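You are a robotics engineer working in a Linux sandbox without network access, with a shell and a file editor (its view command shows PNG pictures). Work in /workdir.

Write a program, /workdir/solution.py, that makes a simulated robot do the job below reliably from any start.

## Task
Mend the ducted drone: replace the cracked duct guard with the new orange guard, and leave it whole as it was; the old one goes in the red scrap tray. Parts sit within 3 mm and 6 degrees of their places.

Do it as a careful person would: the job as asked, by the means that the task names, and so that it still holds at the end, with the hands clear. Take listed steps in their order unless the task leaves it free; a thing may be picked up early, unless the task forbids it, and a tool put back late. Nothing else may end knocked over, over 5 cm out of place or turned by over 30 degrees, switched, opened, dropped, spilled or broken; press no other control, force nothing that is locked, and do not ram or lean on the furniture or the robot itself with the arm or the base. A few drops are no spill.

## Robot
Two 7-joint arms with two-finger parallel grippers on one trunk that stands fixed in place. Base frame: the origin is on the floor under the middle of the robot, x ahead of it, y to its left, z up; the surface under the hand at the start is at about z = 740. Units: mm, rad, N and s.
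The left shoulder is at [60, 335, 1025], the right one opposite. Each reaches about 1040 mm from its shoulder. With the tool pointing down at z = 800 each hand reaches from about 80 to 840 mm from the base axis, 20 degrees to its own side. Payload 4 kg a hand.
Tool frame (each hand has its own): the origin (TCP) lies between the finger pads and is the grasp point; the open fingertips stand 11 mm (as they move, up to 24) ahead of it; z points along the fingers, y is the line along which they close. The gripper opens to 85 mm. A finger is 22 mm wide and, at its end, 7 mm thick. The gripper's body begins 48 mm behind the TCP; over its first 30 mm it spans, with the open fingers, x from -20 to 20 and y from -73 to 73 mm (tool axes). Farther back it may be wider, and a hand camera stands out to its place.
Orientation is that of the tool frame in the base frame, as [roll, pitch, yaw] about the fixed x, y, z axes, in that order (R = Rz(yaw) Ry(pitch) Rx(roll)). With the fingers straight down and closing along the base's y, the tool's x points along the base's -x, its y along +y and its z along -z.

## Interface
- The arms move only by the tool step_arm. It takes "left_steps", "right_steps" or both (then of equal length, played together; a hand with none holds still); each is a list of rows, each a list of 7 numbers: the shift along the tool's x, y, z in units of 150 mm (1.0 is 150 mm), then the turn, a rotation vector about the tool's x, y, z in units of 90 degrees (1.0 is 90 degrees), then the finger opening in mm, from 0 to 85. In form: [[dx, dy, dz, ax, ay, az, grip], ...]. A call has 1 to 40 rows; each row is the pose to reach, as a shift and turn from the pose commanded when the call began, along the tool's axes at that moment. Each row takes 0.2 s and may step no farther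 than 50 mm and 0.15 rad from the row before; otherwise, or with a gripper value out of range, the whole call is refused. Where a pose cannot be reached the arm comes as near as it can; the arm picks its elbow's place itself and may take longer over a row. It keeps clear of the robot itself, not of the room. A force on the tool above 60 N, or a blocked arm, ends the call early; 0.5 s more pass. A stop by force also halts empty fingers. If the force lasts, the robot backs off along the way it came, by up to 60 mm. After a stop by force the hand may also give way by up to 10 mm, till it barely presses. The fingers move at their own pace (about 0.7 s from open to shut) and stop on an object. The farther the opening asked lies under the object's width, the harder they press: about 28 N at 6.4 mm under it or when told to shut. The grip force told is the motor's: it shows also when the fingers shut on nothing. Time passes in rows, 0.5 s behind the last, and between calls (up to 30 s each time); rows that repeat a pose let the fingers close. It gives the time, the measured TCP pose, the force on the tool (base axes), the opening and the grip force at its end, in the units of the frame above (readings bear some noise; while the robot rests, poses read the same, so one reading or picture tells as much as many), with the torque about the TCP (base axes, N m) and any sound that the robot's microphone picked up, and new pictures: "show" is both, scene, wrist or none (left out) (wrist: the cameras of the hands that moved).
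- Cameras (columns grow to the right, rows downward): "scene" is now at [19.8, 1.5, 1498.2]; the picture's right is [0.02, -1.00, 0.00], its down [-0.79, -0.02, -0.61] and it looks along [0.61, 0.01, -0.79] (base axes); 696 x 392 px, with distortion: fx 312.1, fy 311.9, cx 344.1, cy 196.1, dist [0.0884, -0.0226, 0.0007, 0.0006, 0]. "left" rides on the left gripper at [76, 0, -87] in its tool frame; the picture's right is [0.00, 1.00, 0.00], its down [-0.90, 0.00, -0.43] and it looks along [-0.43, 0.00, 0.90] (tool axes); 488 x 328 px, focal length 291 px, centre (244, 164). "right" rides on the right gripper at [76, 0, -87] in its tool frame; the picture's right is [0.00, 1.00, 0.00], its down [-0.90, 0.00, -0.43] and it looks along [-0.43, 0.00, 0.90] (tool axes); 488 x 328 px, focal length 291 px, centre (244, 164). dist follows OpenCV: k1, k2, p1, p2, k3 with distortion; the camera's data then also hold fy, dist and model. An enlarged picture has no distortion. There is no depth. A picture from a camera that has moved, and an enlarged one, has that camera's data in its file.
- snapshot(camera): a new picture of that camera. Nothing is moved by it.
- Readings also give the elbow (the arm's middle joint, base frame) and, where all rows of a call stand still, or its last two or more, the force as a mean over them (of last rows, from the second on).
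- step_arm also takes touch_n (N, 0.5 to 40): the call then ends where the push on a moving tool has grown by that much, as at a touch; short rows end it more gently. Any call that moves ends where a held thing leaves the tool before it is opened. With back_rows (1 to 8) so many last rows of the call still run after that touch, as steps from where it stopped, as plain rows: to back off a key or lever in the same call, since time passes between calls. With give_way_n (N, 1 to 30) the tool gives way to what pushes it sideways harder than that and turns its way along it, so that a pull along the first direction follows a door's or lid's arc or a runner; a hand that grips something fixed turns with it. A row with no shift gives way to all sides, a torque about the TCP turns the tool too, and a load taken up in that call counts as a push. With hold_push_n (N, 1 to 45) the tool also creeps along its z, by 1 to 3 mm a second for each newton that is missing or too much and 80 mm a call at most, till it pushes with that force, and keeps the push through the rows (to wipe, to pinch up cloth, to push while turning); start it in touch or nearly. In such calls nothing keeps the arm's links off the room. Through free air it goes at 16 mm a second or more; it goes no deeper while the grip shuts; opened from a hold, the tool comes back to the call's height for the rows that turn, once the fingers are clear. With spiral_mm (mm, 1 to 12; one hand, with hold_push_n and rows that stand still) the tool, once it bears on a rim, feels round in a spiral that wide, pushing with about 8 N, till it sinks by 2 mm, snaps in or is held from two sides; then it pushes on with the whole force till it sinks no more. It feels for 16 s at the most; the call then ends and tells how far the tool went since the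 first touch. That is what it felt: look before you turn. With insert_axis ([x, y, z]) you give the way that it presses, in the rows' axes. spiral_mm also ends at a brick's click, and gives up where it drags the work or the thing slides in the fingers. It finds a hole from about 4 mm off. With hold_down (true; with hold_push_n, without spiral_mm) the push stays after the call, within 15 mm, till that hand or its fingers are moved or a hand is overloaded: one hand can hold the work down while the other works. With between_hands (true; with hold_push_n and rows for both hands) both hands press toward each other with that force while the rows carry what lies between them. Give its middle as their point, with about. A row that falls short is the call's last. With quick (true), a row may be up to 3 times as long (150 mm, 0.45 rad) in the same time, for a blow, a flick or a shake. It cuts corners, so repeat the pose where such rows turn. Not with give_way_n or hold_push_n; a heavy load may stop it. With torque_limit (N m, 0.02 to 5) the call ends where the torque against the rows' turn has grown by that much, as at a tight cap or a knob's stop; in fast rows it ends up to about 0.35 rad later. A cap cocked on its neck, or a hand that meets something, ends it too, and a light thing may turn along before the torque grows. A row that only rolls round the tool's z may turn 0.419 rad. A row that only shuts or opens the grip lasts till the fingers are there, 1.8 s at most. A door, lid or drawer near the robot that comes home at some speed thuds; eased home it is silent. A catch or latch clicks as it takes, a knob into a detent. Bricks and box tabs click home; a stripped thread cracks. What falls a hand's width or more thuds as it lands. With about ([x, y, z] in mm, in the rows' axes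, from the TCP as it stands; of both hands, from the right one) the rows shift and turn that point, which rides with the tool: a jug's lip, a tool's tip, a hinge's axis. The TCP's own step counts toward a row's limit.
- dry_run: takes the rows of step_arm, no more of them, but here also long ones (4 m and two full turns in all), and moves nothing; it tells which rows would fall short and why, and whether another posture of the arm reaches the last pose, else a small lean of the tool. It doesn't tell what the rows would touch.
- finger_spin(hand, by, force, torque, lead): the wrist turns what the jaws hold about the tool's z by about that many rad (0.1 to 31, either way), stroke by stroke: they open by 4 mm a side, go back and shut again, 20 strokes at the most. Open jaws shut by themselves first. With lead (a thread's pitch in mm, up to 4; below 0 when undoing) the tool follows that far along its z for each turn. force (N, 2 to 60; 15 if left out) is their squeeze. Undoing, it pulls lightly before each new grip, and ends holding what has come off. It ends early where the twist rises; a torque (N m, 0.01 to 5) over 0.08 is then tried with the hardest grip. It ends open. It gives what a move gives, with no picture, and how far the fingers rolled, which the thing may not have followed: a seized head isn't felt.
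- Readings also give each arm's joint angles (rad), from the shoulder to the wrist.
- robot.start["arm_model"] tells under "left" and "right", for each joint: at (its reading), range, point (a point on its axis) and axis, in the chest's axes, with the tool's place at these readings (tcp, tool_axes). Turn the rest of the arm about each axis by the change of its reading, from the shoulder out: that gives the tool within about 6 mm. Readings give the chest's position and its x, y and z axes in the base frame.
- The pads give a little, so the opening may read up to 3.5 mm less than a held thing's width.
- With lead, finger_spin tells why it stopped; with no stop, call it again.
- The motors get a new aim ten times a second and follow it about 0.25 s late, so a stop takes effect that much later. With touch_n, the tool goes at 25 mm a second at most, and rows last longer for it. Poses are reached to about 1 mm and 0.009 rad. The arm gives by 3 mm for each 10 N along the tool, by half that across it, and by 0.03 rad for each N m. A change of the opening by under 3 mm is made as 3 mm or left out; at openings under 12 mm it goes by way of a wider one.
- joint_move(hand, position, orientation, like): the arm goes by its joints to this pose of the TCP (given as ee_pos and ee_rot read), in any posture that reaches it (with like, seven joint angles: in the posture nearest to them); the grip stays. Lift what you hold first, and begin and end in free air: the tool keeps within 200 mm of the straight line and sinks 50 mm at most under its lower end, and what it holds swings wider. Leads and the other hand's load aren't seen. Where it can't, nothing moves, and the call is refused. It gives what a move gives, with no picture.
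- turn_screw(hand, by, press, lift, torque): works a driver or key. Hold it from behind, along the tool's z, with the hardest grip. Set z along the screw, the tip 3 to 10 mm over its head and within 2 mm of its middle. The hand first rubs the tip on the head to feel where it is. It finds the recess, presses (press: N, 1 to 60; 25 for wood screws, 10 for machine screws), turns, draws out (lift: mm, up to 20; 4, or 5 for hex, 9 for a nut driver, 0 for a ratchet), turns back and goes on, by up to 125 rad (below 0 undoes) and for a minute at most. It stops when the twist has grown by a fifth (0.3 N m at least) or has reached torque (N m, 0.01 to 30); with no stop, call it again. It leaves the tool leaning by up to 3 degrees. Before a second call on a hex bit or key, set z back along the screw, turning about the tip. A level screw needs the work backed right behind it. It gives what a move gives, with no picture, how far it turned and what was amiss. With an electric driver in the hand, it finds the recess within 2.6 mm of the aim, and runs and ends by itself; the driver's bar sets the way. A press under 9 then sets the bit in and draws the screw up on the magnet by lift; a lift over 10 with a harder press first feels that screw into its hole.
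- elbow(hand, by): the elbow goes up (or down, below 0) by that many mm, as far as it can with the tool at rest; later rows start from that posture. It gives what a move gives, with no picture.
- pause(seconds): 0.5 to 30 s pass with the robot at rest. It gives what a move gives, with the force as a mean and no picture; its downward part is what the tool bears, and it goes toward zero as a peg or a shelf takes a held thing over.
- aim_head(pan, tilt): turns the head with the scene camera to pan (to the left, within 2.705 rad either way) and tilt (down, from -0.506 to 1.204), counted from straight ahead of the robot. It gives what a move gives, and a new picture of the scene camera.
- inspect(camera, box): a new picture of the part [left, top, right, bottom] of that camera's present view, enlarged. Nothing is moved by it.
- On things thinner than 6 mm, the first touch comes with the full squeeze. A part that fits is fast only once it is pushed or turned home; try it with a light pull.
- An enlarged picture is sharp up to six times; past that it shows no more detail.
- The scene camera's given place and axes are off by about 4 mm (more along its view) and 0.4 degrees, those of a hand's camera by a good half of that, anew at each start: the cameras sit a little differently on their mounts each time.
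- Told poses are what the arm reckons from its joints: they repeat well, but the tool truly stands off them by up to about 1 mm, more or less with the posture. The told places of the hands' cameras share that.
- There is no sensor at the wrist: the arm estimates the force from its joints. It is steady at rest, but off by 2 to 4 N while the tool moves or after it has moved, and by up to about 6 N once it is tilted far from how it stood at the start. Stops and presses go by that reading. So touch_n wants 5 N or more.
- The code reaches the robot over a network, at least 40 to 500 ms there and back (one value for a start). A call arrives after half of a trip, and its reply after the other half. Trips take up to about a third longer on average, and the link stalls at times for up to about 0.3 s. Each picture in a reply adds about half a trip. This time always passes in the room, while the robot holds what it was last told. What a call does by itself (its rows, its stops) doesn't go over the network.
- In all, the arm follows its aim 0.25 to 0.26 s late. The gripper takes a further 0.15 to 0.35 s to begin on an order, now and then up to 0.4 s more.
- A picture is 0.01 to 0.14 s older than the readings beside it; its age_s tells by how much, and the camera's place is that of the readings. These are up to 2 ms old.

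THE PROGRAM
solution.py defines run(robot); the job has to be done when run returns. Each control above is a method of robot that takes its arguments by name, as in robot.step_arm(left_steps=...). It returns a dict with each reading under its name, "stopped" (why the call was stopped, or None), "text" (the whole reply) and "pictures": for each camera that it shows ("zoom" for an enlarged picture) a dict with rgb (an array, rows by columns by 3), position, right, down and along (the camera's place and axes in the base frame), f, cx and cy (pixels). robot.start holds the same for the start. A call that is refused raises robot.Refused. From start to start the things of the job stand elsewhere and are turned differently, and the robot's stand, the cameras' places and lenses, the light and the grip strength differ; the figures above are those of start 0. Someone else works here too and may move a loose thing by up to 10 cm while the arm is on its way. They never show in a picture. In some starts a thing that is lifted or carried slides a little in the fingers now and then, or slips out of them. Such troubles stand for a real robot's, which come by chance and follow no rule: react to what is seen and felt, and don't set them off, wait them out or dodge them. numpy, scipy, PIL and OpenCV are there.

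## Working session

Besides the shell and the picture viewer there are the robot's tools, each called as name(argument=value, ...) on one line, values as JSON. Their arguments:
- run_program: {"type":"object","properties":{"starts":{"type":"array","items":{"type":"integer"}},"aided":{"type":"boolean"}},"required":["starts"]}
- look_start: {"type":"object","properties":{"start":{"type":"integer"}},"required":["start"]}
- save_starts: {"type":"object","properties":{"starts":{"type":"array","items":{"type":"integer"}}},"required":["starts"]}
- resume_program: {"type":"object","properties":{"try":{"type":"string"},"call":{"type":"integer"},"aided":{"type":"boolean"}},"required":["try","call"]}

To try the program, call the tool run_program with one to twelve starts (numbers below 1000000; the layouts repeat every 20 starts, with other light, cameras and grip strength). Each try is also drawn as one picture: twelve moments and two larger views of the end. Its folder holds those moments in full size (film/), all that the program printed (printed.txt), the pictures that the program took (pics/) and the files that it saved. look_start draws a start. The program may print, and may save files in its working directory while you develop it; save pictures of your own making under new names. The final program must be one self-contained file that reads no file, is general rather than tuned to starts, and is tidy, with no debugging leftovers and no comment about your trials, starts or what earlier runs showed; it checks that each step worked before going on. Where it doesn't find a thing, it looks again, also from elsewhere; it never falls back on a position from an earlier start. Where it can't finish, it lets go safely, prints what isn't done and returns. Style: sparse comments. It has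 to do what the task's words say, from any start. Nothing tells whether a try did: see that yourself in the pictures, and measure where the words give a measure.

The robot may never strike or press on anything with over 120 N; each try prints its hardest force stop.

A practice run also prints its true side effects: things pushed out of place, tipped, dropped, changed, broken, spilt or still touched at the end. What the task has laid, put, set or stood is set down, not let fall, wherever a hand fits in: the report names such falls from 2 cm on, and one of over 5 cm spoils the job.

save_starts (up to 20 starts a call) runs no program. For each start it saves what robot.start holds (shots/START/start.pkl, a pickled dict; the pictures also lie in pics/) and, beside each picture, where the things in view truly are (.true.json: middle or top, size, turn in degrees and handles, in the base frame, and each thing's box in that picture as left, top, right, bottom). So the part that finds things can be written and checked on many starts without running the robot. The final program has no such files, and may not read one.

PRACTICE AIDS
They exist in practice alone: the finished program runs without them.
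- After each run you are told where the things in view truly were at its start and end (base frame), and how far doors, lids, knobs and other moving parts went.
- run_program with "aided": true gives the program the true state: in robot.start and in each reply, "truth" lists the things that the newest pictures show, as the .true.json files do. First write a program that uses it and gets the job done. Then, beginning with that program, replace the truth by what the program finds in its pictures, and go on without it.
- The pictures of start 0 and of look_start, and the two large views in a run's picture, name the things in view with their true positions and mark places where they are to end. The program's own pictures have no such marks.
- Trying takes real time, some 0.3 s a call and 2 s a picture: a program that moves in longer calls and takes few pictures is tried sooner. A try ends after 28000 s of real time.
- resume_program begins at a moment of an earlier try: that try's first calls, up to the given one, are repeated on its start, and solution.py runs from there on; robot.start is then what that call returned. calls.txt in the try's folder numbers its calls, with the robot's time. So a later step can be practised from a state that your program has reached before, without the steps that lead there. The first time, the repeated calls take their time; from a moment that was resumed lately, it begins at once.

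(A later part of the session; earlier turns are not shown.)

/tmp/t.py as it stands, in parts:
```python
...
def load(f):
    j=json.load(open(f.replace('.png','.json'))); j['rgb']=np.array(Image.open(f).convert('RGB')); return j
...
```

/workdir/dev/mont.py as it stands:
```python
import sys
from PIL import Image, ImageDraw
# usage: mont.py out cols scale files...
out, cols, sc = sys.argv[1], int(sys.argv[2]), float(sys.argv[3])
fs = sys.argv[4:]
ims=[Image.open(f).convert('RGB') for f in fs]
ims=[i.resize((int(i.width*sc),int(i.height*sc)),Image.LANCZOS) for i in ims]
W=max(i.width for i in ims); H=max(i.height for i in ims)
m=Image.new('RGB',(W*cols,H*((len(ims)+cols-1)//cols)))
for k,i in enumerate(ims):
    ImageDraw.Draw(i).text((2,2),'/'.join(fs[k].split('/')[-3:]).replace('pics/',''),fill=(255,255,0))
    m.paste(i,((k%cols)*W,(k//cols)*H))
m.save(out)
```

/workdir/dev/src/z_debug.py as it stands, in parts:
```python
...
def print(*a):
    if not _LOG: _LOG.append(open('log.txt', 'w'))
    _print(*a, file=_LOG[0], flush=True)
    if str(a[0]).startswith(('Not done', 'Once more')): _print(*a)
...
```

```bash
cd /workdir && cat dev/src/c_job.py
```

```text
# ---------------------------------------------------------------- the job

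# tip: where the fingertips go, in the part's frame. Heights over the seat: at entry the part first meets
# the drone, at hover it is lined up. margin: the room it is carried with, in case it slides in the fingers.
Kind = namedtuple("Kind", "tip top width open shut entry hover margin snaps")
CANOPY = Kind(tip=(0, 0, 10), top=28, width=30, open=50, shut=15, entry=7, hover=20, margin=18, snaps=True)
PROPELLER = Kind(tip=(0, 0, 7.8), top=16, width=12, open=26, shut=0, entry=7, hover=18, margin=14, snaps=True)
GUARD = Kind(tip=(-45, 0, 8), top=24, width=25, open=38, shut=10, entry=14, hover=45, margin=32, snaps=False)

STANDING = (99, 99, 1.5, 0.4, 0.4, 99)


class Part(Body):
    """A part and its seat, which is given in the axes of the drone's frame."""

    def __init__(self, name, shape, kind, seat, at):
        super().__init__(name, shape, at)
        self.kind, self.seat = kind, seat
        self.depot = None


class Job:
    def __init__(self, robot):
        self.robot = robot
        self.arms = self.left, self.right = Arm(robot, "left"), Arm(robot, "right")
        self.head = None
        self.frame = Body("drone", frame_shape(), pose(620, 0, FRAME_Z))
        self.tray = Body("scrap tray", tray_shape(), pose(620, -250, BOARD_Z))
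        self.old = Part("cracked guard", guard_shape("plain"), GUARD, pose(), self.frame.pose)
        self.new = Part("orange guard", guard_shape("orange"), GUARD, pose(), pose(560, 250, BOARD_Z))
        self.parts, self.seated, self.spots = [self.old, self.new], [self.old], []

    # ---- seeing

    def group(self, body):
        """The bodies that move with this one, put level."""
        if body is not self.frame and body not in self.seated:
            body.pose = level(body.pose)
            return [body]
        self.frame.pose = level(self.frame.pose)
        for part in self.seated:
            part.pose = self.frame.pose @ part.seat
        return [self.frame] + self.seated

    def match(self, views, bodies, pivot=None):
        others = [self.frame, self.tray, self.left.fingers, self.right.fingers] + self.parts
        return Match(views, bodies, others, level(bodies[0].pose) if pivot is None else pivot)

    def follow(self, views, body):
        """Finds a body close to where it is thought to be."""
        group = self.group(body)
        turn = min(np.degrees(10 / group[0].shape.radius), 30)
        if not self.match(views, group).search((16, 16, 0, 0, 0, turn), STANDING).accept():
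            return False
        if body in self.seated:
            self.match(views, [body]).search((1, 1, 0, 0, 0, 0), (1, 1, 1, 0.3, 0.3, 2)).accept()
        return True

    def scan(self, camera, body, middle, reach):
        """Looks for a body, turned any way, within reach of a place."""
        lead = self.group(body)[0]
        known = lead.pose
        lead.pose = pose(*middle, known[2, 3], yaw=yaw_of(known))
        match = self.match([camera.view(lead.pose, reach + lead.shape.radius)], self.group(body))
        match.search((reach, reach, 0, 0, 0, lead.shape.period / 2), (99, 99, 3, 0.6, 0.6, 99), guesses=8)
        found = match.accept()
        lead.pose = pose(*lead.pose[:2, 3], known[2, 3], yaw=yaw_of(lead.pose)) if found else known
        lead.turn_near(yaw_of(known))
        self.group(body)
        return found

    def search(self, body):
        """Looks all over the table with the head, then with a free hand from above."""
        last = self.group(body)[0].pose[:2, 3]
        tiles = sorted(itertools.product((330, 600), (-400, -130, 130, 400)), key=lambda tile: norm(tile - last))
        self.clear_view()
        if any(self.scan(self.head, body, tile, 140) for tile in [last] + tiles):
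            return
        for place in last + np.array([(0, 0), (0, 130), (0, -130), (-130, 0)]):
            arm = min(self.arms, key=lambda arm: (arm.load is not None, -arm.side * place[1]))
            self.clear_view(arm)
            arm.travel(self.lookout(arm, place, 200), 920, grip=85)
            if self.scan(arm.camera, body, place, 90):
                return
        raise Trouble(f"the {body.name} is not to be seen")

    def clear_view(self, spared=None):
        """Takes the arms out of the way, all but the spared one."""
        for arm in self.arms:
            if arm is not spared and arm.load:
                x, y, z = (380, 380 * arm.side, FRAME_Z + 30) - arm.load.pose[:3, 3]
                arm.travel(pose(x, y, z) @ arm.aim, self.floor(arm))
            elif arm is not spared and gap(arm.hand, arm.home) > 10:
                arm.rest()

    def lookout(self, arm, place, height):
        """The hand's pose for looking at a place from above."""
        hands = (pose(*place, BOARD_Z + 30, pitch=-lean) @ pose(z=height) @ DOWN for lean in range(0, 61, 3))
        return min(hands, key=lambda hand: max(arm.stretch(hand), WRIST_REACH))

    def approach(self, arm, body, hover, focus, grip=None):
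        """Brings the hand to hover() and finds the body from there; follows it if it has been moved."""
        for _ in range(6):
            self.clear_view(arm)
            arm.travel(hover(), self.floor(arm), grip)
            views = [arm.camera.view(at, radius) for at, radius in focus()]
            if arm.load:
                self.check_hold(arm, views[-1])
            if not self.follow(views, body):
                self.search(body)
            elif gap(hover(), arm.hand) < 12 and angle(hover(), arm.hand) < 8:
                return views
        raise Trouble(f"the {body.name} cannot be made out from close by")

    def check_hold(self, arm, view):
        """Measures how the load sits in the fingers."""
        part = arm.load
        match = self.match([view], [part], arm.hand @ pose(z=fingertip(arm.opening) - 4))
        spans = [(12, 0, 12, 0, 30, 0)] + [(6, 0, 6, 0, 0, 60), (10, 0, 10, 0, 30, 60)] * (part.kind is PROPELLER)
        sigma = (5, 0.6, 5, 1.5, 15, 30)
        match.search((2, 0, 2, 0, 3, 0), sigma)
        for span in spans:
            if match.quality < 0.65:
                match.search(span, sigma, guesses=4)
        if abs(arm.opening - part.kind.width) > 4 or not match.accept():
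            raise Trouble(f"the {part.name} is no longer well held")
        arm.hold = inv(arm.hand) @ part.pose

    def view_drone(self):
        """A picture of the whole drone from above."""
        arm = self.nearer_arm()
        return self.approach(arm, self.frame, lambda: self.lookout(arm, self.frame.pose[:2, 3], 128),
                             lambda: [(self.frame.pose, 85)], grip=85)[0]

    def survey(self):
        for arm in self.arms:
            arm.rest()
            arm.calibrate()
        self.head = Camera(self.robot, "scene", self.robot.aim_head(pan=0.0, tilt=0.95)["pictures"]["scene"])
        for body in (self.frame, self.tray, self.new):
            self.search(body)
        self.spots = self.free_spots()
        view = self.view_drone()
        self.note_part(view, pose(z=20.1), [("canopy", canopy_shape(), CANOPY)])
        for x, y in DUCTS:
            self.note_part(view, pose(x, y, 14), [("green propeller", propeller_shape("green"), PROPELLER),
                                                  ("white propeller", propeller_shape("plain"), PROPELLER)])

    def note_part(self, view, seat, options):
        """Notes which of these parts is on a seat, and how it is turned."""
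        parts = [Part(name, shape, kind, seat, self.frame.pose @ seat) for name, shape, kind in options]
        span = (1, 1, 0, 0, 0, parts[0].shape.period / 2)
        best = max((self.match([view], [part]).search(span, (1, 1, 1, 0.3, 0.3, 99), guesses=4) for part in parts),
                   key=lambda match: match.quality)
        if not best.accept():
            raise Trouble(f"no {' or '.join(part.name for part in parts)} is seen in its place on the drone")
        part = best.bodies[0]
        part.seat = seat @ pose(yaw=yaw_of(inv(self.frame.pose) @ part.pose))
        self.parts.append(part)
        self.seated.append(part)

    def note_guard(self):
        """Notes how the new guard sits, within its play round the motors."""
        view = self.view_drone()
        for body in (self.frame, self.new):
            if not self.match([view], [body]).search((1, 1, 0, 0, 0, 0), (1, 1, 1, 0.3, 0.3, 1)).accept():
                return
        seat = inv(self.frame.pose) @ self.new.pose
        self.new.seat = pose(*np.clip(seat[:2, 3], -0.6, 0.6), yaw=np.clip(yaw_of(seat), -0.5, 0.5))

    def free_spots(self):
        """Bare places on the table between the robot and the drone, the handiest first."""
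        x, y = self.frame.pose[:2, 3]
        view = self.head.view(pose(x - 230, y, TABLE_Z), 260)
        busy = norm(view.directions, axis=2)
        disc = np.array([(u, v, 0) for u in range(-50, 51, 3) for v in range(-50, 51, 3) if np.hypot(u, v) < 50])
        spots = [np.array([u, v, TABLE_Z]) for u in x - np.arange(175, 300, 10) for v in y + np.arange(-240, 241, 10)]
        side = self.nearer_arm().side
        return sorted(spots, key=lambda spot: norm(spot[:2] - (x, y + 30 * side))
                      + 3000 * np.mean(lookup(busy, view.project(spot + disc)[None]) > 0.6))

    # ---- handling

    def nearer_arm(self):
        return self.left if self.frame.pose[1, 3] > 0 else self.right

    def floor(self, arm):
        """The height at which the hand and its load pass over the drone."""
        top = max([FRAME_Z + 27] + [part.pose[2, 3] + part.kind.top for part in self.seated])
        if arm.load:
            return top + arm.load.kind.margin + arm.hand[2, 3] - arm.load.pose[2, 3]
        return top + 40

    def seat_of(self, part):
        return level(self.frame.pose @ part.seat)

    def grasp(self, arm, part):
        """The hand's pose for gripping a part, leaning just enough to reach both the part and its seat."""
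        kind, turn = part.kind, yaw_of(part.seat)
        if part not in self.seated:
            part.turn_near(turn + arm.handy_yaw)
        square = wrap(turn, 180) - turn if kind is CANOPY else -turn
        for lean in range(0, 21, 2):
            grip = pose(*kind.tip, yaw=square) @ pose(z=0.1 * lean, pitch=-lean) @ DOWN @ pose(z=-fingertip(kind.width))
            if max(arm.stretch(raised(at @ grip, 30)) for at in (self.seat_of(part), part.pose)) < WRIST_REACH:
                break
        return level(part.pose) @ grip

    def pick(self, arm, part):
        kind = part.kind
        clear = kind.top - kind.tip[2] + 3
        self.approach(arm, part, lambda: raised(self.grasp(arm, part), clear + 15),
                      lambda: [(part.pose, part.shape.radius + 22)], grip=kind.open)
        grasp = self.grasp(arm, part)
        arm.settle(raised(grasp, clear), 0.9)
        if not arm.go(grasp, pace=4, touch_n=8):
            raise Trouble(f"the fingers met something on their way to the {part.name}")
        arm.settle(grasp, 0.6)
        arm.go(grip=kind.shut, wait=5, contact=True)
        if abs(arm.opening - kind.width) > 3:
            raise Trouble(f"the fingers did not shut on the {part.name}")
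        arm.load, arm.hold = part, inv(arm.hand) @ part.pose
        if part in self.seated:
            self.pull_off(arm, part)
        else:
            part.depot = level(part.pose)

    def pull_off(self, arm, part):
        start, before = arm.aim, arm.force[2]
        arm.go(raised(start, 7), pace=0.7, contact=True)
        if part.kind.snaps and "pop" not in arm.heard:
            arm.go(raised(start, 14), pace=0.7, contact=True)
        if before - arm.force[2] > 8:
            arm.go(start, pace=0.7, contact=True)
            raise Trouble(f"the {part.name} does not come off")
        self.seated.remove(part)
        arm.go(raised(start, part.kind.entry + 10), pace=4)

    def let_go(self, arm, kind):
        arm.load = None
        arm.go(grip=kind.open, wait=4, contact=True)
        arm.go(raised(arm.aim, kind.top - kind.tip[2] + 18), pace=12)

    def set_down(self, arm, target):
        part = arm.load
        arm.settle(arm.carrying(raised(target, 4)), 1.5)
        arm.go(arm.carrying(raised(target, -0.8)), pace=1.2, touch_n=7, contact=True)
        self.let_go(arm, part.kind)
        if not self.follow([arm.camera.view(part.pose, part.shape.radius + 15)], part):
            raise Trouble(f"the {part.name} does not stand where it was set down")

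    def parking_place(self, part):
        others = [body for body in self.parts + [self.frame, self.tray] if body is not part]
        for spot in self.spots:
            if all(norm(spot[:2] - body.pose[:2, 3]) > 1.15 * body.shape.radius + 42 for body in others):
                return pose(*spot, yaw=yaw_of(part.seat))
        raise Trouble(f"there is no room for the {part.name}")

    def park(self, arm, part):
        target = self.parking_place(part)
        arm.prefer(target)
        arm.travel(arm.carrying(raised(target, 25)), self.floor(arm))
        self.check_hold(arm, arm.camera.view(part.pose, 40))
        self.set_down(arm, target)

    def scrap(self, arm, part):
        arm.prefer(self.tray.pose)
        self.approach(arm, self.tray, lambda: arm.carrying(raised(level(self.tray.pose), 50)),
                      lambda: [(self.tray.pose, 150)])
        self.set_down(arm, raised(level(self.tray.pose), TRAY_FLOOR))

    def engaged(self, arm, part):
        self.check_hold(arm, arm.camera.view(part.pose, part.shape.radius + 5))
        return gap(part.pose, self.seat_of(part)) < 4.3 and angle(part.pose, self.seat_of(part)) < 3

    def engage(self, arm, part):
        """Lowers the load onto its seat, and feels for the hole if it lands on the rim."""
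        kind, seat = part.kind, self.seat_of(part)
        arm.settle(arm.carrying(raised(seat, kind.entry + 1.5)), 0.45)
        arm.go(arm.carrying(raised(seat, 2.5)), pace=1, touch_n=7, contact=True)
        if self.engaged(arm, part):
            return True
        if not kind.snaps or angle(part.pose, seat) > 3:
            return False
        arm.press(9, spiral_mm=3)
        return self.engaged(arm, part)

    def push_home(self, arm, part):
        for force in (21, 26, 31) if part.kind.snaps else (5,):
            arm.press(force)
            if "snap" in arm.heard:
                return True
        return not part.kind.snaps

    def fit(self, arm, part):
        kind = part.kind

        def focus():
            return [(self.frame.pose, 90)] + [(raised(self.seat_of(part), 8), 36)] * kind.snaps

        for _ in range(4):
            arm.prefer(self.seat_of(part))
            self.approach(arm, self.frame, lambda: arm.carrying(raised(self.seat_of(part), kind.hover)), focus)
            if self.engage(arm, part) and self.push_home(arm, part):
                self.seated.append(part)
                return self.let_go(arm, kind)
            arm.go(raised(arm.hand, 15), pace=4)
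        raise Trouble(f"the {part.name} does not go onto its seat")

    def put_aside(self, arm, part):
        """Lowers a load that is badly held till it touches down."""
        if part is self.old:
            target = raised(level(self.tray.pose), TRAY_FLOOR)
        else:
            target = part.depot if part is self.new else self.parking_place(part)
        arm.go(raised(arm.aim, 15), pace=4, contact=True)
        arm.prefer(target)
        arm.travel(arm.carrying(raised(target, 30)), self.floor(arm))
        arm.go(arm.carrying(raised(target, -8)), pace=2, touch_n=6, contact=True)

    def recover(self, arm, part):
        """Frees the hand and finds the part anew."""
        if arm.load and arm.opening > part.kind.width - 4 and part not in self.seated:
            self.put_aside(arm, part)
        self.let_go(arm, part.kind)
        if part not in self.seated:
            part.pose = pose(*part.pose[:2, 3], (TABLE_Z + BOARD_Z) / 2, yaw=yaw_of(part.pose))
        self.search(part)

    def move(self, arm, part, deliver):
        for _ in range(4):
            try:
                self.pick(arm, part)
                return deliver(arm, part)
            except Trouble as trouble:
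                print("Once more, as", trouble)
                self.recover(arm, part)
        raise Trouble(f"the {part.name} could not be brought to its place")

    def mend(self):
        self.survey()
        small = [part for part in self.parts if part.kind.snaps]
        for part in small:
            self.move(self.nearer_arm(), part, self.park)
        self.move(self.right, self.old, self.scrap)
        self.move(self.left, self.new, self.fit)
        self.note_guard()
        for part in small[::-1]:
            self.move(self.nearer_arm(), part, self.fit)
        self.clear_view()


def run(robot):
    job = Job(robot)
    try:
        job.mend()
    except Trouble as trouble:
        print("Not done:", trouble)
```

```bash
cd /workdir && cat dev/src/z_debug.py; cat dev/log.sh; ls; ls runs | tail -50; ls dev
```

```text
# ======== DEV ONLY ========
import time as _time, pickle as _pickle
_N = [0]
_print = print
_LOG = []
def print(*a):
    if not _LOG: _LOG.append(open('log.txt', 'w'))
    _print(*a, file=_LOG[0], flush=True)
    if str(a[0]).startswith(('Not done', 'Once more')): _print(*a)
_TRUTH = {}
def _r(a, n=1): return np.round(np.asarray(a, float), n).tolist()
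def _p(T): return _r(T[:3, 3], 2) + _r([yaw_of(T), tilt_of(T)], 2)
class _Spy:
    def __init__(s, r): s.r = r; s.start = r.start; s.Refused = r.Refused; s.n = 0
    def __getattr__(s, k):
        f = getattr(s.r, k)
        def g(**kw):
            o = f(**kw); s.n += 1
            extra = [l for l in o['text'].split('\n') if l.startswith('heard') or 'reach' in l or 'short' in l or 'spiral' in l or 'felt' in l]
            if k in ('step_arm', 'elbow', 'joint_move', 'pause'):
                for n in ('left', 'right'):
                    if n + '_steps' in kw or kw.get('hand') == n:
                        print(f"#{s.n} t={o['time']} {k[:5]} {n[0]} rows={len(kw.get(n + '_steps', []))} p={o[n + '_ee_pos']} F={o[n + '_wrist_force']} op={o[n + '_opening']} gf={o[n + '_gripper_force']} el={_r(o[n + '_elbow'], 0)} j7={o[n + '_joint angles'][6]}", (o['stopped'] or '')[:130], *[e[:160] for e in extra])
            elif extra: print(f'#{s.n}', k, extra)
            if 'spiral_mm' in kw: print('SPIRAL', [l for l in o['text'].split('\n') if ':' not in l[:22] or 'touch' in l])
            if k == 'inspect':
                _TRUTH['now'] = o.get('truth') or []
                _TRUTH['call'] = s.n
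            return o
        return g
_REC = []
_vinit = View.__init__
def _dbg_vinit(s, picture, mount=np.eye(4), *a, **k):
    _vinit(s, picture, mount, *a, **k); s.rec = ({k: v for k, v in picture.items() if k != 'rgb'}, mount)
View.__init__ = _dbg_vinit
_minit = Match.__init__
def _dbg_minit(s, views, bodies, others, pivot):
    _minit(s, views, bodies, others, pivot)
    s.rec = [(b.name, b.pose.copy(), 2 * (b.shape.boxes[0][1][1] - .1) if b.name == 'fingers' else 0) for b in others if b not in bodies]
Match.__init__ = _dbg_minit
_search = Match.search
def _dbg_search(s, span, sigma, guesses=1):
    _REC.append(dict(n=_N[0] + 1, views=[v.rec for v in s.views], bodies=[(b.name, b.pose.copy()) for b in s.bodies], others=s.rec, pivot=s.pivot, span=span, sigma=sigma, guesses=guesses, truth=_TRUTH.get('now', [])))
    t = _time.time(); _search(s, span, sigma, guesses); _N[0] += 1
    _REC[-1].update(q=s.quality, step=s.step)
    placed = s.placed(s.step); b = s.bodies[0]; tr = ''
    c = placed[0][1][:3, 3]
    near = [x for x in _TRUTH.get('now', []) if 'centre' in x and b.name.split()[-1] in x['name'] and b.name.split()[0] in x['name']]
    if near:
        x = min(near, key=lambda x: norm(np.array(x['centre'][:2]) - c[:2])); tr = f"TRUE {x['centre'][:2]} z={x['foot_top_z'][0]} yaw={x['yaw']} tilt={x['tilt']}"
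    print(f"   m{_N[0]} @{_TRUTH.get('call')} {b.name}+{len(s.bodies) - 1} q={s.quality:.2f} {_p(placed[0][1])} step={_r(s.step, 2)} {tr} ({_time.time() - t:.1f}s)")
    ims = []
    for v in s.views:
        im = np.clip(v.rgb, 0, 255).astype(np.uint8).copy()
        P, D = v.outline(placed, s.others, 500)
        for u in v.project(P): cv2.circle(im, tuple(int(round(a * 16)) for a in u), 10, (255, 0, 255), -1, cv2.LINE_AA, 4)
        cv2.putText(im, f'm{_N[0]} {b.name} {s.quality:.2f}', (4, 16), 0, .55, (255, 255, 0), 1); ims.append(im)
    cv2.imwrite(f'm{_N[0]:03d}.jpg', np.hstack(ims)[:, :, ::-1], [cv2.IMWRITE_JPEG_QUALITY, 85])
    return s
Match.search = _dbg_search
def _trace(cls, name):
    f = getattr(cls, name)
    def g(s, *a, **k):
        print('==', name, *[getattr(x, 'name', '') for x in a])
        try: return f(s, *a, **k)
        except Trouble as e:
            print('!! Trouble in', name, ':', e); raise
    setattr(cls, name, g)
for _n in _TRACED if '_TRACED' in globals() else ('pick', 'park', 'scrap', 'fit', 'search', 'pull_off', 'set_down', 'put_aside', 'view_drone', 'note_guard'):
    if hasattr(Job, _n): _trace(Job, _n)
_recover = Job.recover
def _dbg_recover(s, arm, part):
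    o = s.robot.snapshot(camera=arm.name)
    print('== recover', part.name, [(x['centre'], x['foot_top_z'], x['yaw'], x['tilt']) for x in o.get('truth') or [] if 'centre' in x and part.name.split()[-1] in x['name'] and part.name.split()[0] in x['name']])
    return _recover(s, arm, part)
Job.recover = _dbg_recover
_run = run
def run(robot):
    try: _run(_Spy(robot))
    finally: _pickle.dump(_REC, open('rec.pkl', 'wb'))
#!/bin/bash
f=runs/$1/log.txt; [ -f $f ] || f=runs/$1/printed.txt
cut -c1-300 $f | sed 's/ el=\[[^]]*\]//; s/ j7=[0-9.]*//; s/step_ //; s/ step=\[[^]]*\]//; s/ ([0-9.]*s)//'
__pycache__
dev
pics
runs
shots
solution.py
start0
002_start0
003_start0
004_start0
005_start0
006_start0
007_start0
008_start0
009_start0
010_start0
011_start0
012_start0
013_start0
014_start1
014_start10
014_start15
014_start16
014_start2
014_start3
015_start11
015_start12
015_start13
015_start14
015_start15
015_start2
015_start4
015_start5
015_start6
015_start7
015_start8
015_start9
016_start3
016_start4
017_start3
017_start4
base.py
geo.py
log.sh
mk.sh
mont.py
mv.py
slides.py
src
src_v1
src_v2
vis.py
```

```bash
cd /workdir && grep -h "tray" runs/01[4-7]_*/log.txt runs/01[4-7]_*/printed.txt 2>/dev/null | grep " m[0-9]" | cut -c1-220; ls runs/017_start4 | head -30; ls shots | head -50
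```

```text
   m4 @11 scrap tray+0 q=0.98 [613.54, -310.49, 750.01, -0.71, 1.06] step=[-6.46, -60.49, 2.01, -0.75, 0.74, -0.71] TRUE [625.0, -310.0] z=748.0 yaw=-90.0 tilt=0 (8.6s)
   m40 @102 scrap tray+0 q=0.89 [610.48, -309.11, 747.52, -0.07, 0.05] step=[-3.07, 1.34, -0.48, -0.01, 0.05, 0.64] TRUE [625.0, -310.0] z=748.0 yaw=-90.0 tilt=0 (0.5s)
   m4 @11 scrap tray+0 q=0.96 [608.59, -306.93, 754.41, -0.38, 1.2] step=[-11.41, -56.93, 6.41, -0.57, 1.06, -0.38] TRUE [625.0, -310.0] z=748.0 yaw=-90.0 tilt=0 (7.9s)
   m46 @107 scrap tray+0 q=0.94 [622.35, -308.67, 747.82, 0.1, 0.1] step=[13.78, -1.65, -0.18, 0.04, -0.08, 0.48] TRUE [625.0, -310.0] z=748.0 yaw=-90.0 tilt=0 (0.4s)
   m48 @109 scrap tray+0 q=0.95 [626.68, -308.24, 747.81, 0.41, 0.15] step=[4.32, 0.42, -0.01, -0.1, 0.11, 0.31] TRUE [625.0, -310.0] z=748.0 yaw=-90.0 tilt=0 (0.1s)
   m4 @11 scrap tray+0 q=0.99 [574.67, -262.03, 750.06, -0.08, 1.62] step=[-45.33, -12.03, 2.06, -1.23, 1.05, -0.08] TRUE [575.0, -260.0] z=748.0 yaw=-90.0 tilt=0 (7.5s)
   m40 @108 scrap tray+0 q=0.93 [576.13, -260.33, 747.03, -0.02, 0.09] step=[1.45, 1.71, -0.97, -0.01, 0.09, 0.06] TRUE [575.0, -260.0] z=748.0 yaw=-90.0 tilt=0 (0.2s)
   m4 @11 scrap tray+0 q=0.99 [571.19, -248.29, 752.64, -0.17, 1.03] step=[-48.81, 1.71, 4.64, -0.27, 1.0, -0.17] TRUE [575.0, -260.0] z=748.0 yaw=-90.0 tilt=0 (8.5s)
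   m40 @113 scrap tray+0 q=0.81 [577.07, -258.29, 746.99, 1.11, 0.53] step=[5.91, -9.98, -1.01, -0.29, 0.44, 1.28] TRUE [575.0, -260.0] z=748.0 yaw=-90.0 tilt=0 (0.4s)
   m42 @115 scrap tray+0 q=0.72 [577.21, -258.53, 747.43, 1.18, 0.11] step=[0.14, -0.24, 0.44, -0.1, 0.02, 0.07] TRUE [575.0, -260.0] z=748.0 yaw=-90.0 tilt=0 (0.4s)
   m4 @11 scrap tray+0 q=0.94 [622.66, -365.54, 751.0, -0.56, 0.54] step=[2.66, -115.54, 3.0, -0.49, 0.22, -0.56] TRUE [625.0, -360.0] z=748.0 yaw=-90.0 tilt=0 (4.2s)
   m48 @117 scrap tray+0 q=0.86 [627.07, -358.27, 746.92, 0.16, 0.17] step=[4.33, 7.32, -1.08, 0.0, -0.17, 0.72] TRUE [625.0, -360.0] z=748.0 yaw=-90.0 tilt=0 (0.1s)
   m4 @11 scrap tray+0 q=0.91 [669.83, -316.05, 758.67, 0.18, 0.59] step=[49.83, -66.05, 10.67, -0.59, 0.06, 0.18] TRUE [675.0, -310.0] z=748.0 yaw=-90.0 tilt=0 (4.3s)
   m40 @108 scrap tray+0 q=0.93 [677.11, -308.79, 747.97, 0.04, 0.21] step=[7.3, 7.24, -0.03, -0.17, -0.12, -0.14] TRUE [675.0, -310.0] z=748.0 yaw=-90.0 tilt=0 (0.2s)
   m4 @11 scrap tray+0 q=0.99 [673.93, -305.23, 755.39, -0.42, 1.47] step=[53.93, -55.23, 7.39, -0.84, 1.2, -0.42] TRUE [675.0, -310.0] z=748.0 yaw=-90.0 tilt=0 (4.4s)
   m4 @11 scrap tray+0 q=0.98 [662.73, -262.94, 756.36, -0.63, 0.65] step=[42.73, -12.94, 8.36, -0.52, 0.4, -0.63] TRUE [675.0, -260.0] z=748.0 yaw=-90.0 tilt=0 (5.2s)
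   m46 @112 scrap tray+0 q=0.46 [660.36, -261.62, 748.67, -0.07, 0.03] step=[-2.39, 1.29, 0.67, -0.0, 0.03, 0.56] TRUE [663.0, -329.0] z=748.0 yaw=-99.0 tilt=0 (0.6s)
   m55 @118 scrap tray+0 q=0.00 [660.36, -261.62, 748.67, -0.07, 0.0] step=[0.0, 0.0, 0.0, 0.0, 0.0, 0.0] TRUE [664.0, -334.0] z=748.0 yaw=-101.0 tilt=0 (0.2s)
   m56 @121 scrap tray+0 q=0.93 [653.57, -337.74, 754.15, -11.32, 0.38] step=[-6.7, -76.13, 5.48, -0.36, 0.12, -11.25] TRUE [664.0, -334.0] z=748.0 yaw=-101.0 tilt=0 (2.2s)
   m58 @123 scrap tray+0 q=0.89 [666.38, -334.3, 747.78, -10.63, 0.52] step=[11.89, 5.89, -0.89, -0.23, -0.47, 0.69] TRUE [664.0, -334.0] z=748.0 yaw=-101.0 tilt=0 (0.2s)
   m4 @11 scrap tray+0 q=0.99 [572.87, -206.38, 756.15, -0.23, 1.17] step=[-47.13, 43.62, 8.15, -0.74, 0.91, -0.23] TRUE [575.0, -210.0] z=748.0 yaw=-90.0 tilt=0 (9.1s)
   m43 @102 scrap tray+0 q=0.89 [576.36, -209.45, 746.14, 0.68, 0.35] step=[3.51, -3.05, -1.86, -0.19, 0.29, 0.91] TRUE [575.0, -210.0] z=748.0 yaw=-90.0 tilt=0 (0.2s)
   m4 @11 scrap tray+0 q=0.97 [555.06, -251.58, 753.0, 0.07, 0.34] step=[-64.94, -1.58, 5.0, -0.32, 0.12, 0.07] TRUE [575.0, -260.0] z=748.0 yaw=-90.0 tilt=0 (11.1s)
   m40 @108 scrap tray+0 q=0.91 [570.52, -259.75, 747.08, -0.16, 0.26] step=[15.45, -8.19, -0.92, -0.13, 0.22, -0.23] TRUE [575.0, -260.0] z=748.0 yaw=-90.0 tilt=0 (0.2s)
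   m42 @110 scrap tray+0 q=0.83 [576.43, -258.86, 747.36, 0.29, 0.18] step=[5.9, 0.91, 0.28, -0.12, 0.14, 0.45] TRUE [575.0, -260.0] z=748.0 yaw=-90.0 tilt=0 (0.3s)
   m4 @11 scrap tray+0 q=1.00 [574.42, -222.0, 744.62, -0.26, 0.63] step=[-45.58, 28.0, -3.38, -0.61, 0.15, -0.26] TRUE [575.0, -210.0] z=748.0 yaw=-90.0 tilt=0 (10.6s)
   m42 @123 scrap tray+0 q=0.88 [577.8, -208.91, 746.98, 0.12, 0.31] step=[3.32, 13.1, -1.02, -0.18, -0.25, 0.39] TRUE [575.0, -210.0] z=748.0 yaw=-90.0 tilt=0 (0.4s)
   m47 @125 scrap tray+0 q=0.87 [577.3, -209.2, 746.48, 0.21, 0.09] step=[-0.51, -0.29, -0.5, -0.06, -0.07, 0.09] TRUE [575.0, -210.0] z=748.0 yaw=-90.0 tilt=0 (0.2s)
   m4 @11 scrap tray+0 q=0.99 [565.18, -254.89, 756.41, -0.56, 1.51] step=[-54.82, -4.89, 8.41, -0.69, 1.35, -0.56] TRUE [575.0, -260.0] z=748.0 yaw=-90.0 tilt=0 (6.0s)
   m40 @106 scrap tray+0 q=0.86 [575.44, -259.51, 747.45, -0.26, 0.26] step=[10.31, -4.51, -0.55, -0.08, 0.24, 0.3] TRUE [575.0, -260.0] z=748.0 yaw=-90.0 tilt=0 (0.6s)
   m42 @108 scrap tray+0 q=0.95 [575.5, -259.27, 747.86, -0.15, 0.1] step=[0.06, 0.24, 0.41, -0.02, 0.1, 0.11] TRUE [575.0, -260.0] z=748.0 yaw=-90.0 tilt=0 (0.3s)
   m4 @9 scrap tray+0 q=0.76 [577.87, -165.24, 744.12, 0.06, 0.39] step=[-42.13, 84.76, -3.88, 0.21, -0.33, 0.06] TRUE [575.0, -160.0] z=748.0 yaw=-90.0 tilt=0 (1.9s)
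   m4 @9 scrap tray+0 q=0.66 [689.5, -315.78, 738.54, 0.44, 0.43] step=[69.5, -65.78, -9.46, 0.24, -0.36, 0.44] TRUE [675.0, -310.0] z=748.0 yaw=-90.0 tilt=0 (1.8s)
   m4 @9 scrap tray+0 q=0.72 [565.85, -165.29, 744.11, 0.29, 1.51] step=[-54.15, 84.71, -3.89, 0.31, -1.48, 0.29] TRUE [575.0, -160.0] z=748.0 yaw=-90.0 tilt=0 (1.9s)
   m4 @9 scrap tray+0 q=0.67 [679.31, -313.23, 749.89, -0.11, 0.97] step=[59.31, -63.23, 1.89, -0.55, 0.79, -0.11] TRUE [675.0, -310.0] z=748.0 yaw=-90.0 tilt=0 (2.1s)
   m4 @11 scrap tray+0 q=0.99 [568.45, -259.19, 758.68, -0.49, 0.84] step=[-51.55, -9.19, 10.68, -0.64, 0.54, -0.49] TRUE [575.0, -260.0] z=748.0 yaw=-90.0 tilt=0 (2.5s)
   m40 @103 scrap tray+0 q=0.91 [577.57, -259.72, 747.62, 0.36, 0.2] step=[9.13, -0.45, -0.38, -0.01, -0.2, 0.85] TRUE [575.0, -260.0] z=748.0 yaw=-90.0 tilt=0 (0.2s)
   m4 @11 scrap tray+0 q=0.98 [674.7, -158.1, 750.46, 0.31, 0.31] step=[54.7, 91.9, 2.46, -0.24, -0.2, 0.31] TRUE [675.0, -160.0] z=748.0 yaw=-90.0 tilt=0 (1.8s)
   m41 @108 scrap tray+0 q=0.92 [672.22, -158.92, 747.88, 0.19, 0.2] step=[-2.48, -0.81, -0.12, -0.01, 0.2, -0.12] TRUE [675.0, -160.0] z=748.0 yaw=-90.0 tilt=0 (0.2s)
   m4 @11 scrap tray+0 q=0.95 [622.91, -365.82, 750.39, -0.59, 0.71] step=[2.91, -115.82, 2.39, -0.65, 0.3, -0.59] TRUE [625.0, -360.0] z=748.0 yaw=-90.0 tilt=0 (2.7s)
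   m4 @11 scrap tray+0 q=0.99 [673.82, -217.91, 752.77, -0.52, 1.24] step=[53.82, 32.09, 4.77, -1.01, 0.71, -0.52] TRUE [675.0, -210.0] z=748.0 yaw=-90.0 tilt=0 (2.5s)
   m40 @110 scrap tray+0 q=0.89 [676.22, -210.12, 748.11, -0.05, 0.14] step=[2.33, 7.81, 0.11, 0.05, -0.13, 0.47] TRUE [675.0, -210.0] z=748.0 yaw=-90.0 tilt=0 (0.2s)
   m4 @11 scrap tray+0 q=0.92 [670.02, -316.11, 758.56, 0.19, 0.59] step=[50.02, -66.11, 10.56, -0.59, 0.05, 0.19] TRUE [675.0, -310.0] z=748.0 yaw=-90.0 tilt=0 (1.2s)
   m43 @110 scrap tray+0 q=0.92 [677.07, -308.71, 747.49, -0.03, 0.15] step=[7.08, 7.37, -0.51, -0.12, -0.1, -0.22] TRUE [675.0, -310.0] z=748.0 yaw=-90.0 tilt=0 (0.1s)
   m4 @11 scrap tray+0 q=0.99 [576.38, -162.16, 751.51, -0.26, 0.73] step=[-43.62, 87.84, 3.51, -0.54, 0.49, -0.26] TRUE [575.0, -160.0] z=748.0 yaw=-90.0 tilt=0 (2.0s)
   m40 @106 scrap tray+0 q=0.93 [576.56, -159.27, 747.12, 0.29, 0.17] step=[0.17, 2.89, -0.88, -0.1, 0.13, 0.55] TRUE [575.0, -160.0] z=748.0 yaw=-90.0 tilt=0 (0.2s)
calls.txt
film
film.png
log.txt
m001.jpg
m002.jpg
m003.jpg
m004.jpg
m005.jpg
m006.jpg
m007.jpg
m008.jpg
m009.jpg
m010.jpg
m011.jpg
m012.jpg
m013.jpg
m014.jpg
m015.jpg
m016.jpg
m017.jpg
m018.jpg
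m019.jpg
m020.jpg
m021.jpg
m022.jpg
m023.jpg
m024.jpg
m025.jpg
m026.jpg
0
1
10
11
12
13
14
15
16
17
18
19
2
3
4
5
6
7
8
9
```

```bash
cd /workdir && python dev/mont.py /tmp/t.png 2 1.3 runs/017_start4/m004.jpg runs/015_start4/m004.jpg runs/015_start4/m043.jpg runs/014_start10/m046.jpg 2>&1 | tail -1; python - <<'E'
import json,glob
for f in glob.glob('/workdir/shots/4/pics/*scene*.true.json')[:1]:
    for x in json.load(open(f)) if isinstance(json.load(open(f)),list) else json.load(open(f))['things']:
        print(x)
E
```

```text
{'name': 'orange guard', 'centre': [568.0, 157.0, 760.0], 'size': [164.0, 164.0, 24.0], 'yaw': 136.0, 'tilt': 0, 'foot_top_z': [748.0, 772.0], 'box': [261, 183, 318, 232]}
{'name': 'green propeller', 'centre': [715.0, -112.0, 803.0], 'size': [49.0, 56.0, 16.0], 'yaw': -90.0, 'tilt': 0, 'foot_top_z': [795.0, 811.0], 'box': [353, 162, 367, 171]}
{'name': 'white propeller', 'centre': [715.0, -22.0, 803.0], 'size': [49.0, 56.0, 16.0], 'yaw': -90.0, 'tilt': 0, 'foot_top_z': [795.0, 811.0], 'box': [331, 163, 343, 173]}
{'name': 'green propeller', 'centre': [625.0, -22.0, 803.0], 'size': [49.0, 56.0, 16.0], 'yaw': -90.0, 'tilt': 0, 'foot_top_z': [795.0, 811.0], 'box': [332, 180, 345, 191]}
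{'name': 'white propeller', 'centre': [625.0, -112.0, 803.0], 'size': [49.0, 56.0, 16.0], 'yaw': -90.0, 'tilt': 0, 'foot_top_z': [795.0, 811.0], 'box': [356, 178, 370, 189]}
{'name': 'blue camera canopy', 'centre': [670.0, -60.0, 815.0], 'size': [46.0, 46.0, 28.0], 'yaw': -90.0, 'tilt': 0, 'foot_top_z': [801.0, 829.0], 'box': [342, 167, 354, 179]}
{'name': 'cracked duct guard', 'centre': [670.0, -60.0, 793.0], 'size': [164.0, 164.0, 24.0], 'yaw': -90.0, 'tilt': 0, 'foot_top_z': [781.0, 805.0], 'box': [326, 159, 371, 195]}
{'name': 'red scrap tray', 'top': [675.0, -310.0, 752.0], 'size': [206.0, 206.0], 'yaw': -90.0}
{'name': 'red scrap tray', 'centre': [675.0, -310.0, 759.0], 'size': [216.0, 216.0, 22.0], 'yaw': -90.0, 'tilt': 0, 'foot_top_z': [748.0, 770.0], 'box': [379, 156, 447, 202]}
{'name': 'ducted drone', 'centre': [670.0, -60.0, 778.0], 'size': [116.0, 116.0, 60.0], 'yaw': -90.0, 'tilt': 0, 'foot_top_z': [748.0, 808.0], 'box': [333, 167, 364, 196]}
{'name': 'beige repair board', 'centre': [705.0, -60.0, 744.0], 'size': [840.0, 300.0, 8.0], 'yaw': -90.0, 'tilt': 0, 'foot_top_z': [740.0, 748.0], 'box': [234, 148, 464, 215]}
```

View /tmp/t.png

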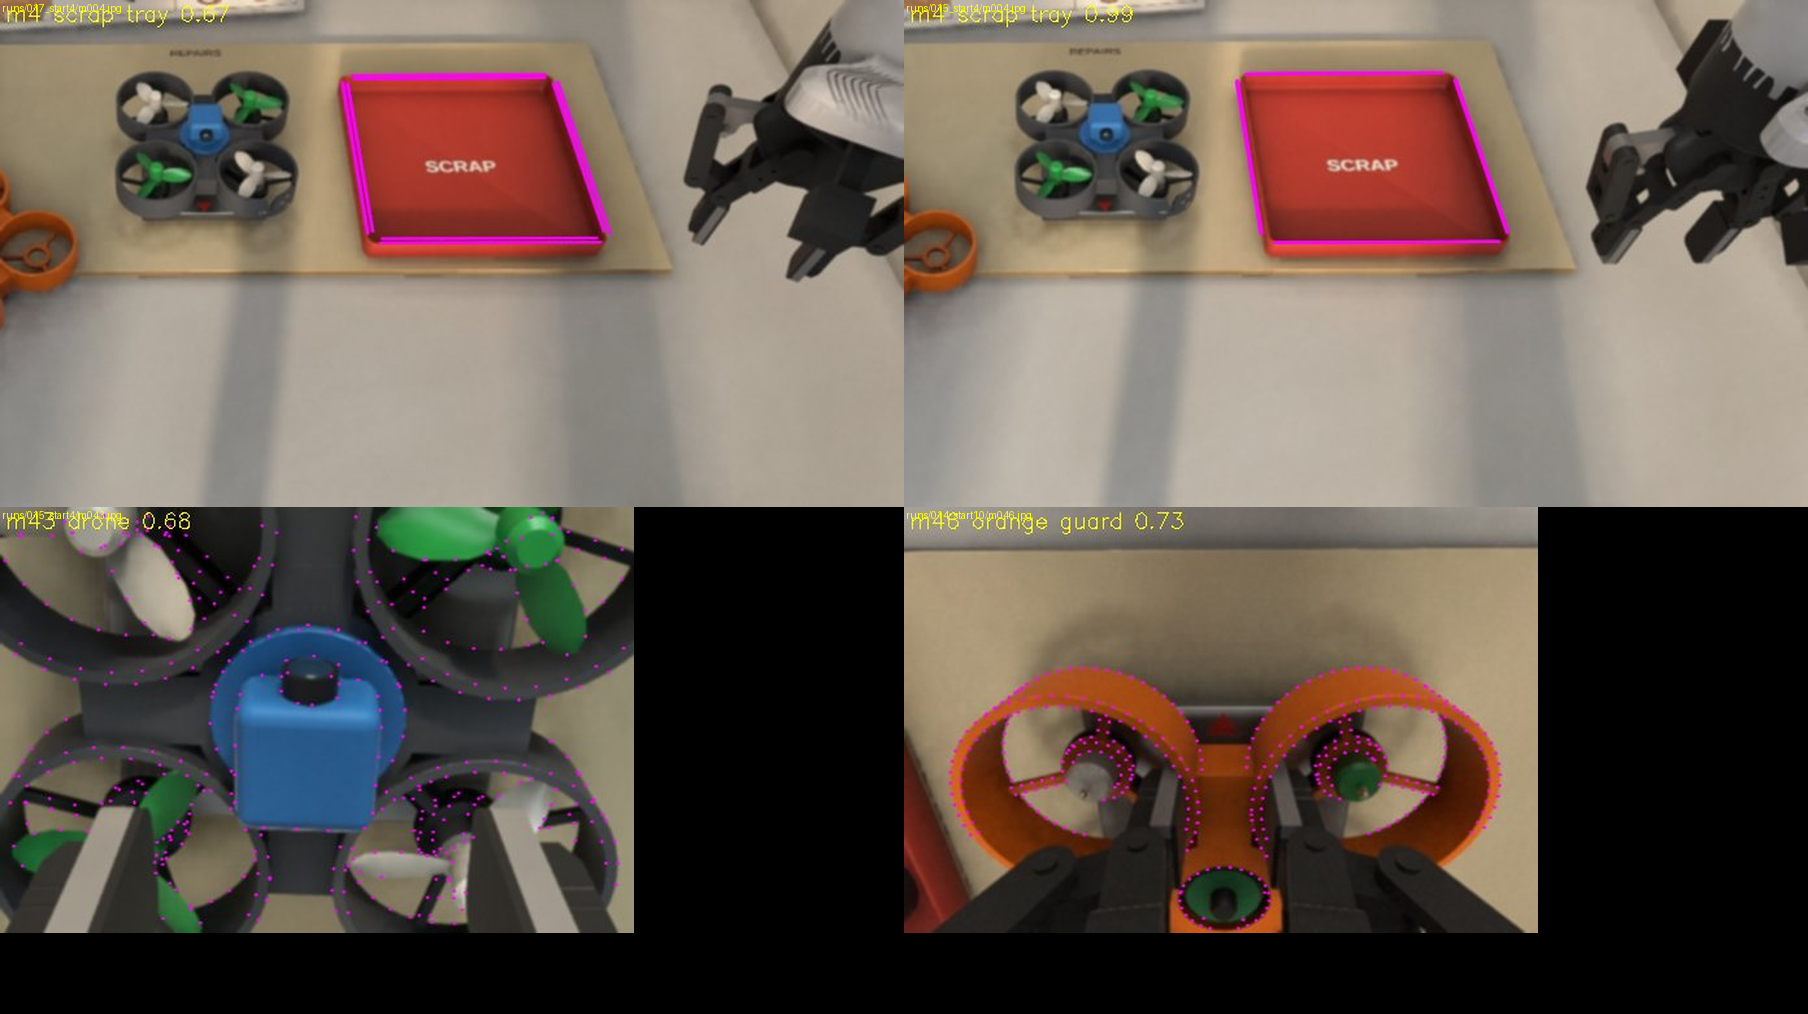

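```bash
cd /workdir && ls runs/015_start5/pics | head -12; cat runs/015_start5/pics/$(ls runs/015_start5/pics | grep json | sed -n 5p) | head -c 800; echo; grep -n "tray" runs/015_start5/log.txt | head -20; sed -n 1,20p runs/015_start5/calls.txt; sed -n 105,125p runs/015_start5/calls.txt | cut -c1-150
```

```text
000_left.json
000_left.png
000_right.json
000_right.png
000_scene.json
000_scene.png
005_zoom.json
005_zoom.png
010_zoom.json
010_zoom.png
011_scene.json
011_scene.png
{"position": [323.8, -379.0, 1086.3], "right": [0.0029, 1.0, -0.0008], "down": [0.9016, -0.0023, 0.4324], "along": [0.4324, -0.002, -0.9016], "f": 457.1, "cx": 247.9, "cy": 70.7, "age_s": 0.044}
11:== search scrap tray
12:   m4 @11 scrap tray+0 q=0.98 [662.73, -262.94, 756.36, -0.63, 0.65] step=[42.73, -12.94, 8.36, -0.52, 0.4, -0.63] TRUE [675.0, -260.0] z=748.0 yaw=-90.0 tilt=0 (5.2s)
163:   m46 @112 scrap tray+0 q=0.46 [660.36, -261.62, 748.67, -0.07, 0.03] step=[-2.39, 1.29, 0.67, -0.0, 0.03, 0.56] TRUE [663.0, -329.0] z=748.0 yaw=-99.0 tilt=0 (0.6s)
179:   m55 @118 scrap tray+0 q=0.00 [660.36, -261.62, 748.67, -0.07, 0.0] step=[0.0, 0.0, 0.0, 0.0, 0.0, 0.0] TRUE [664.0, -334.0] z=748.0 yaw=-101.0 tilt=0 (0.2s)
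182:== search scrap tray
183:   m56 @121 scrap tray+0 q=0.93 [653.57, -337.74, 754.15, -11.32, 0.38] step=[-6.7, -76.13, 5.48, -0.36, 0.12, -11.25] TRUE [664.0, -334.0] z=748.0 yaw=-101.0 tilt=0 (2.2s)
186:   m58 @123 scrap tray+0 q=0.89 [666.38, -334.3, 747.78, -10.63, 0.52] step=[11.89, 5.89, -0.89, -0.23, -0.47, 0.69] TRUE [664.0, -334.0] z=748.0 yaw=-101.0 tilt=0 (0.2s)
1 1.5 s elbow
2 3.8 s step_arm
3 6.4 s step_arm
4 6.7 s inspect
5 10.5 s elbow
6 12.7 s step_arm
7 15.2 s step_arm
8 15.5 s inspect
9 17.2 s aim_head
10 17.7 s inspect
11 19.9 s inspect
12 22.1 s inspect
13 24.4 s inspect
14 27.9 s step_arm
15 28.3 s inspect
16 29.3 s inspect
17 33.9 s step_arm
18 34.2 s inspect
19 36.2 s step_arm
20 38.2 s step_arm
105 183.8 s step_arm
106 184.8 s step_arm
107 185.8 s step_arm
108 188.3 s step_arm
109 191.3 s step_arm
110 192.9 s step_arm
111 196.8 s step_arm
112 197.1 s inspect
113 202.6 s step_arm
114 202.9 s inspect
115 206.8 s snapshot
116 209.3 s step_arm
117 210.4 s step_arm
118 210.7 s inspect
119 218.2 s step_arm
120 219.6 s elbow
121 219.9 s inspect
122 225.9 s step_arm
123 226.2 s inspect
124 228.4 s step_arm
125 230.1 s step_arm
```

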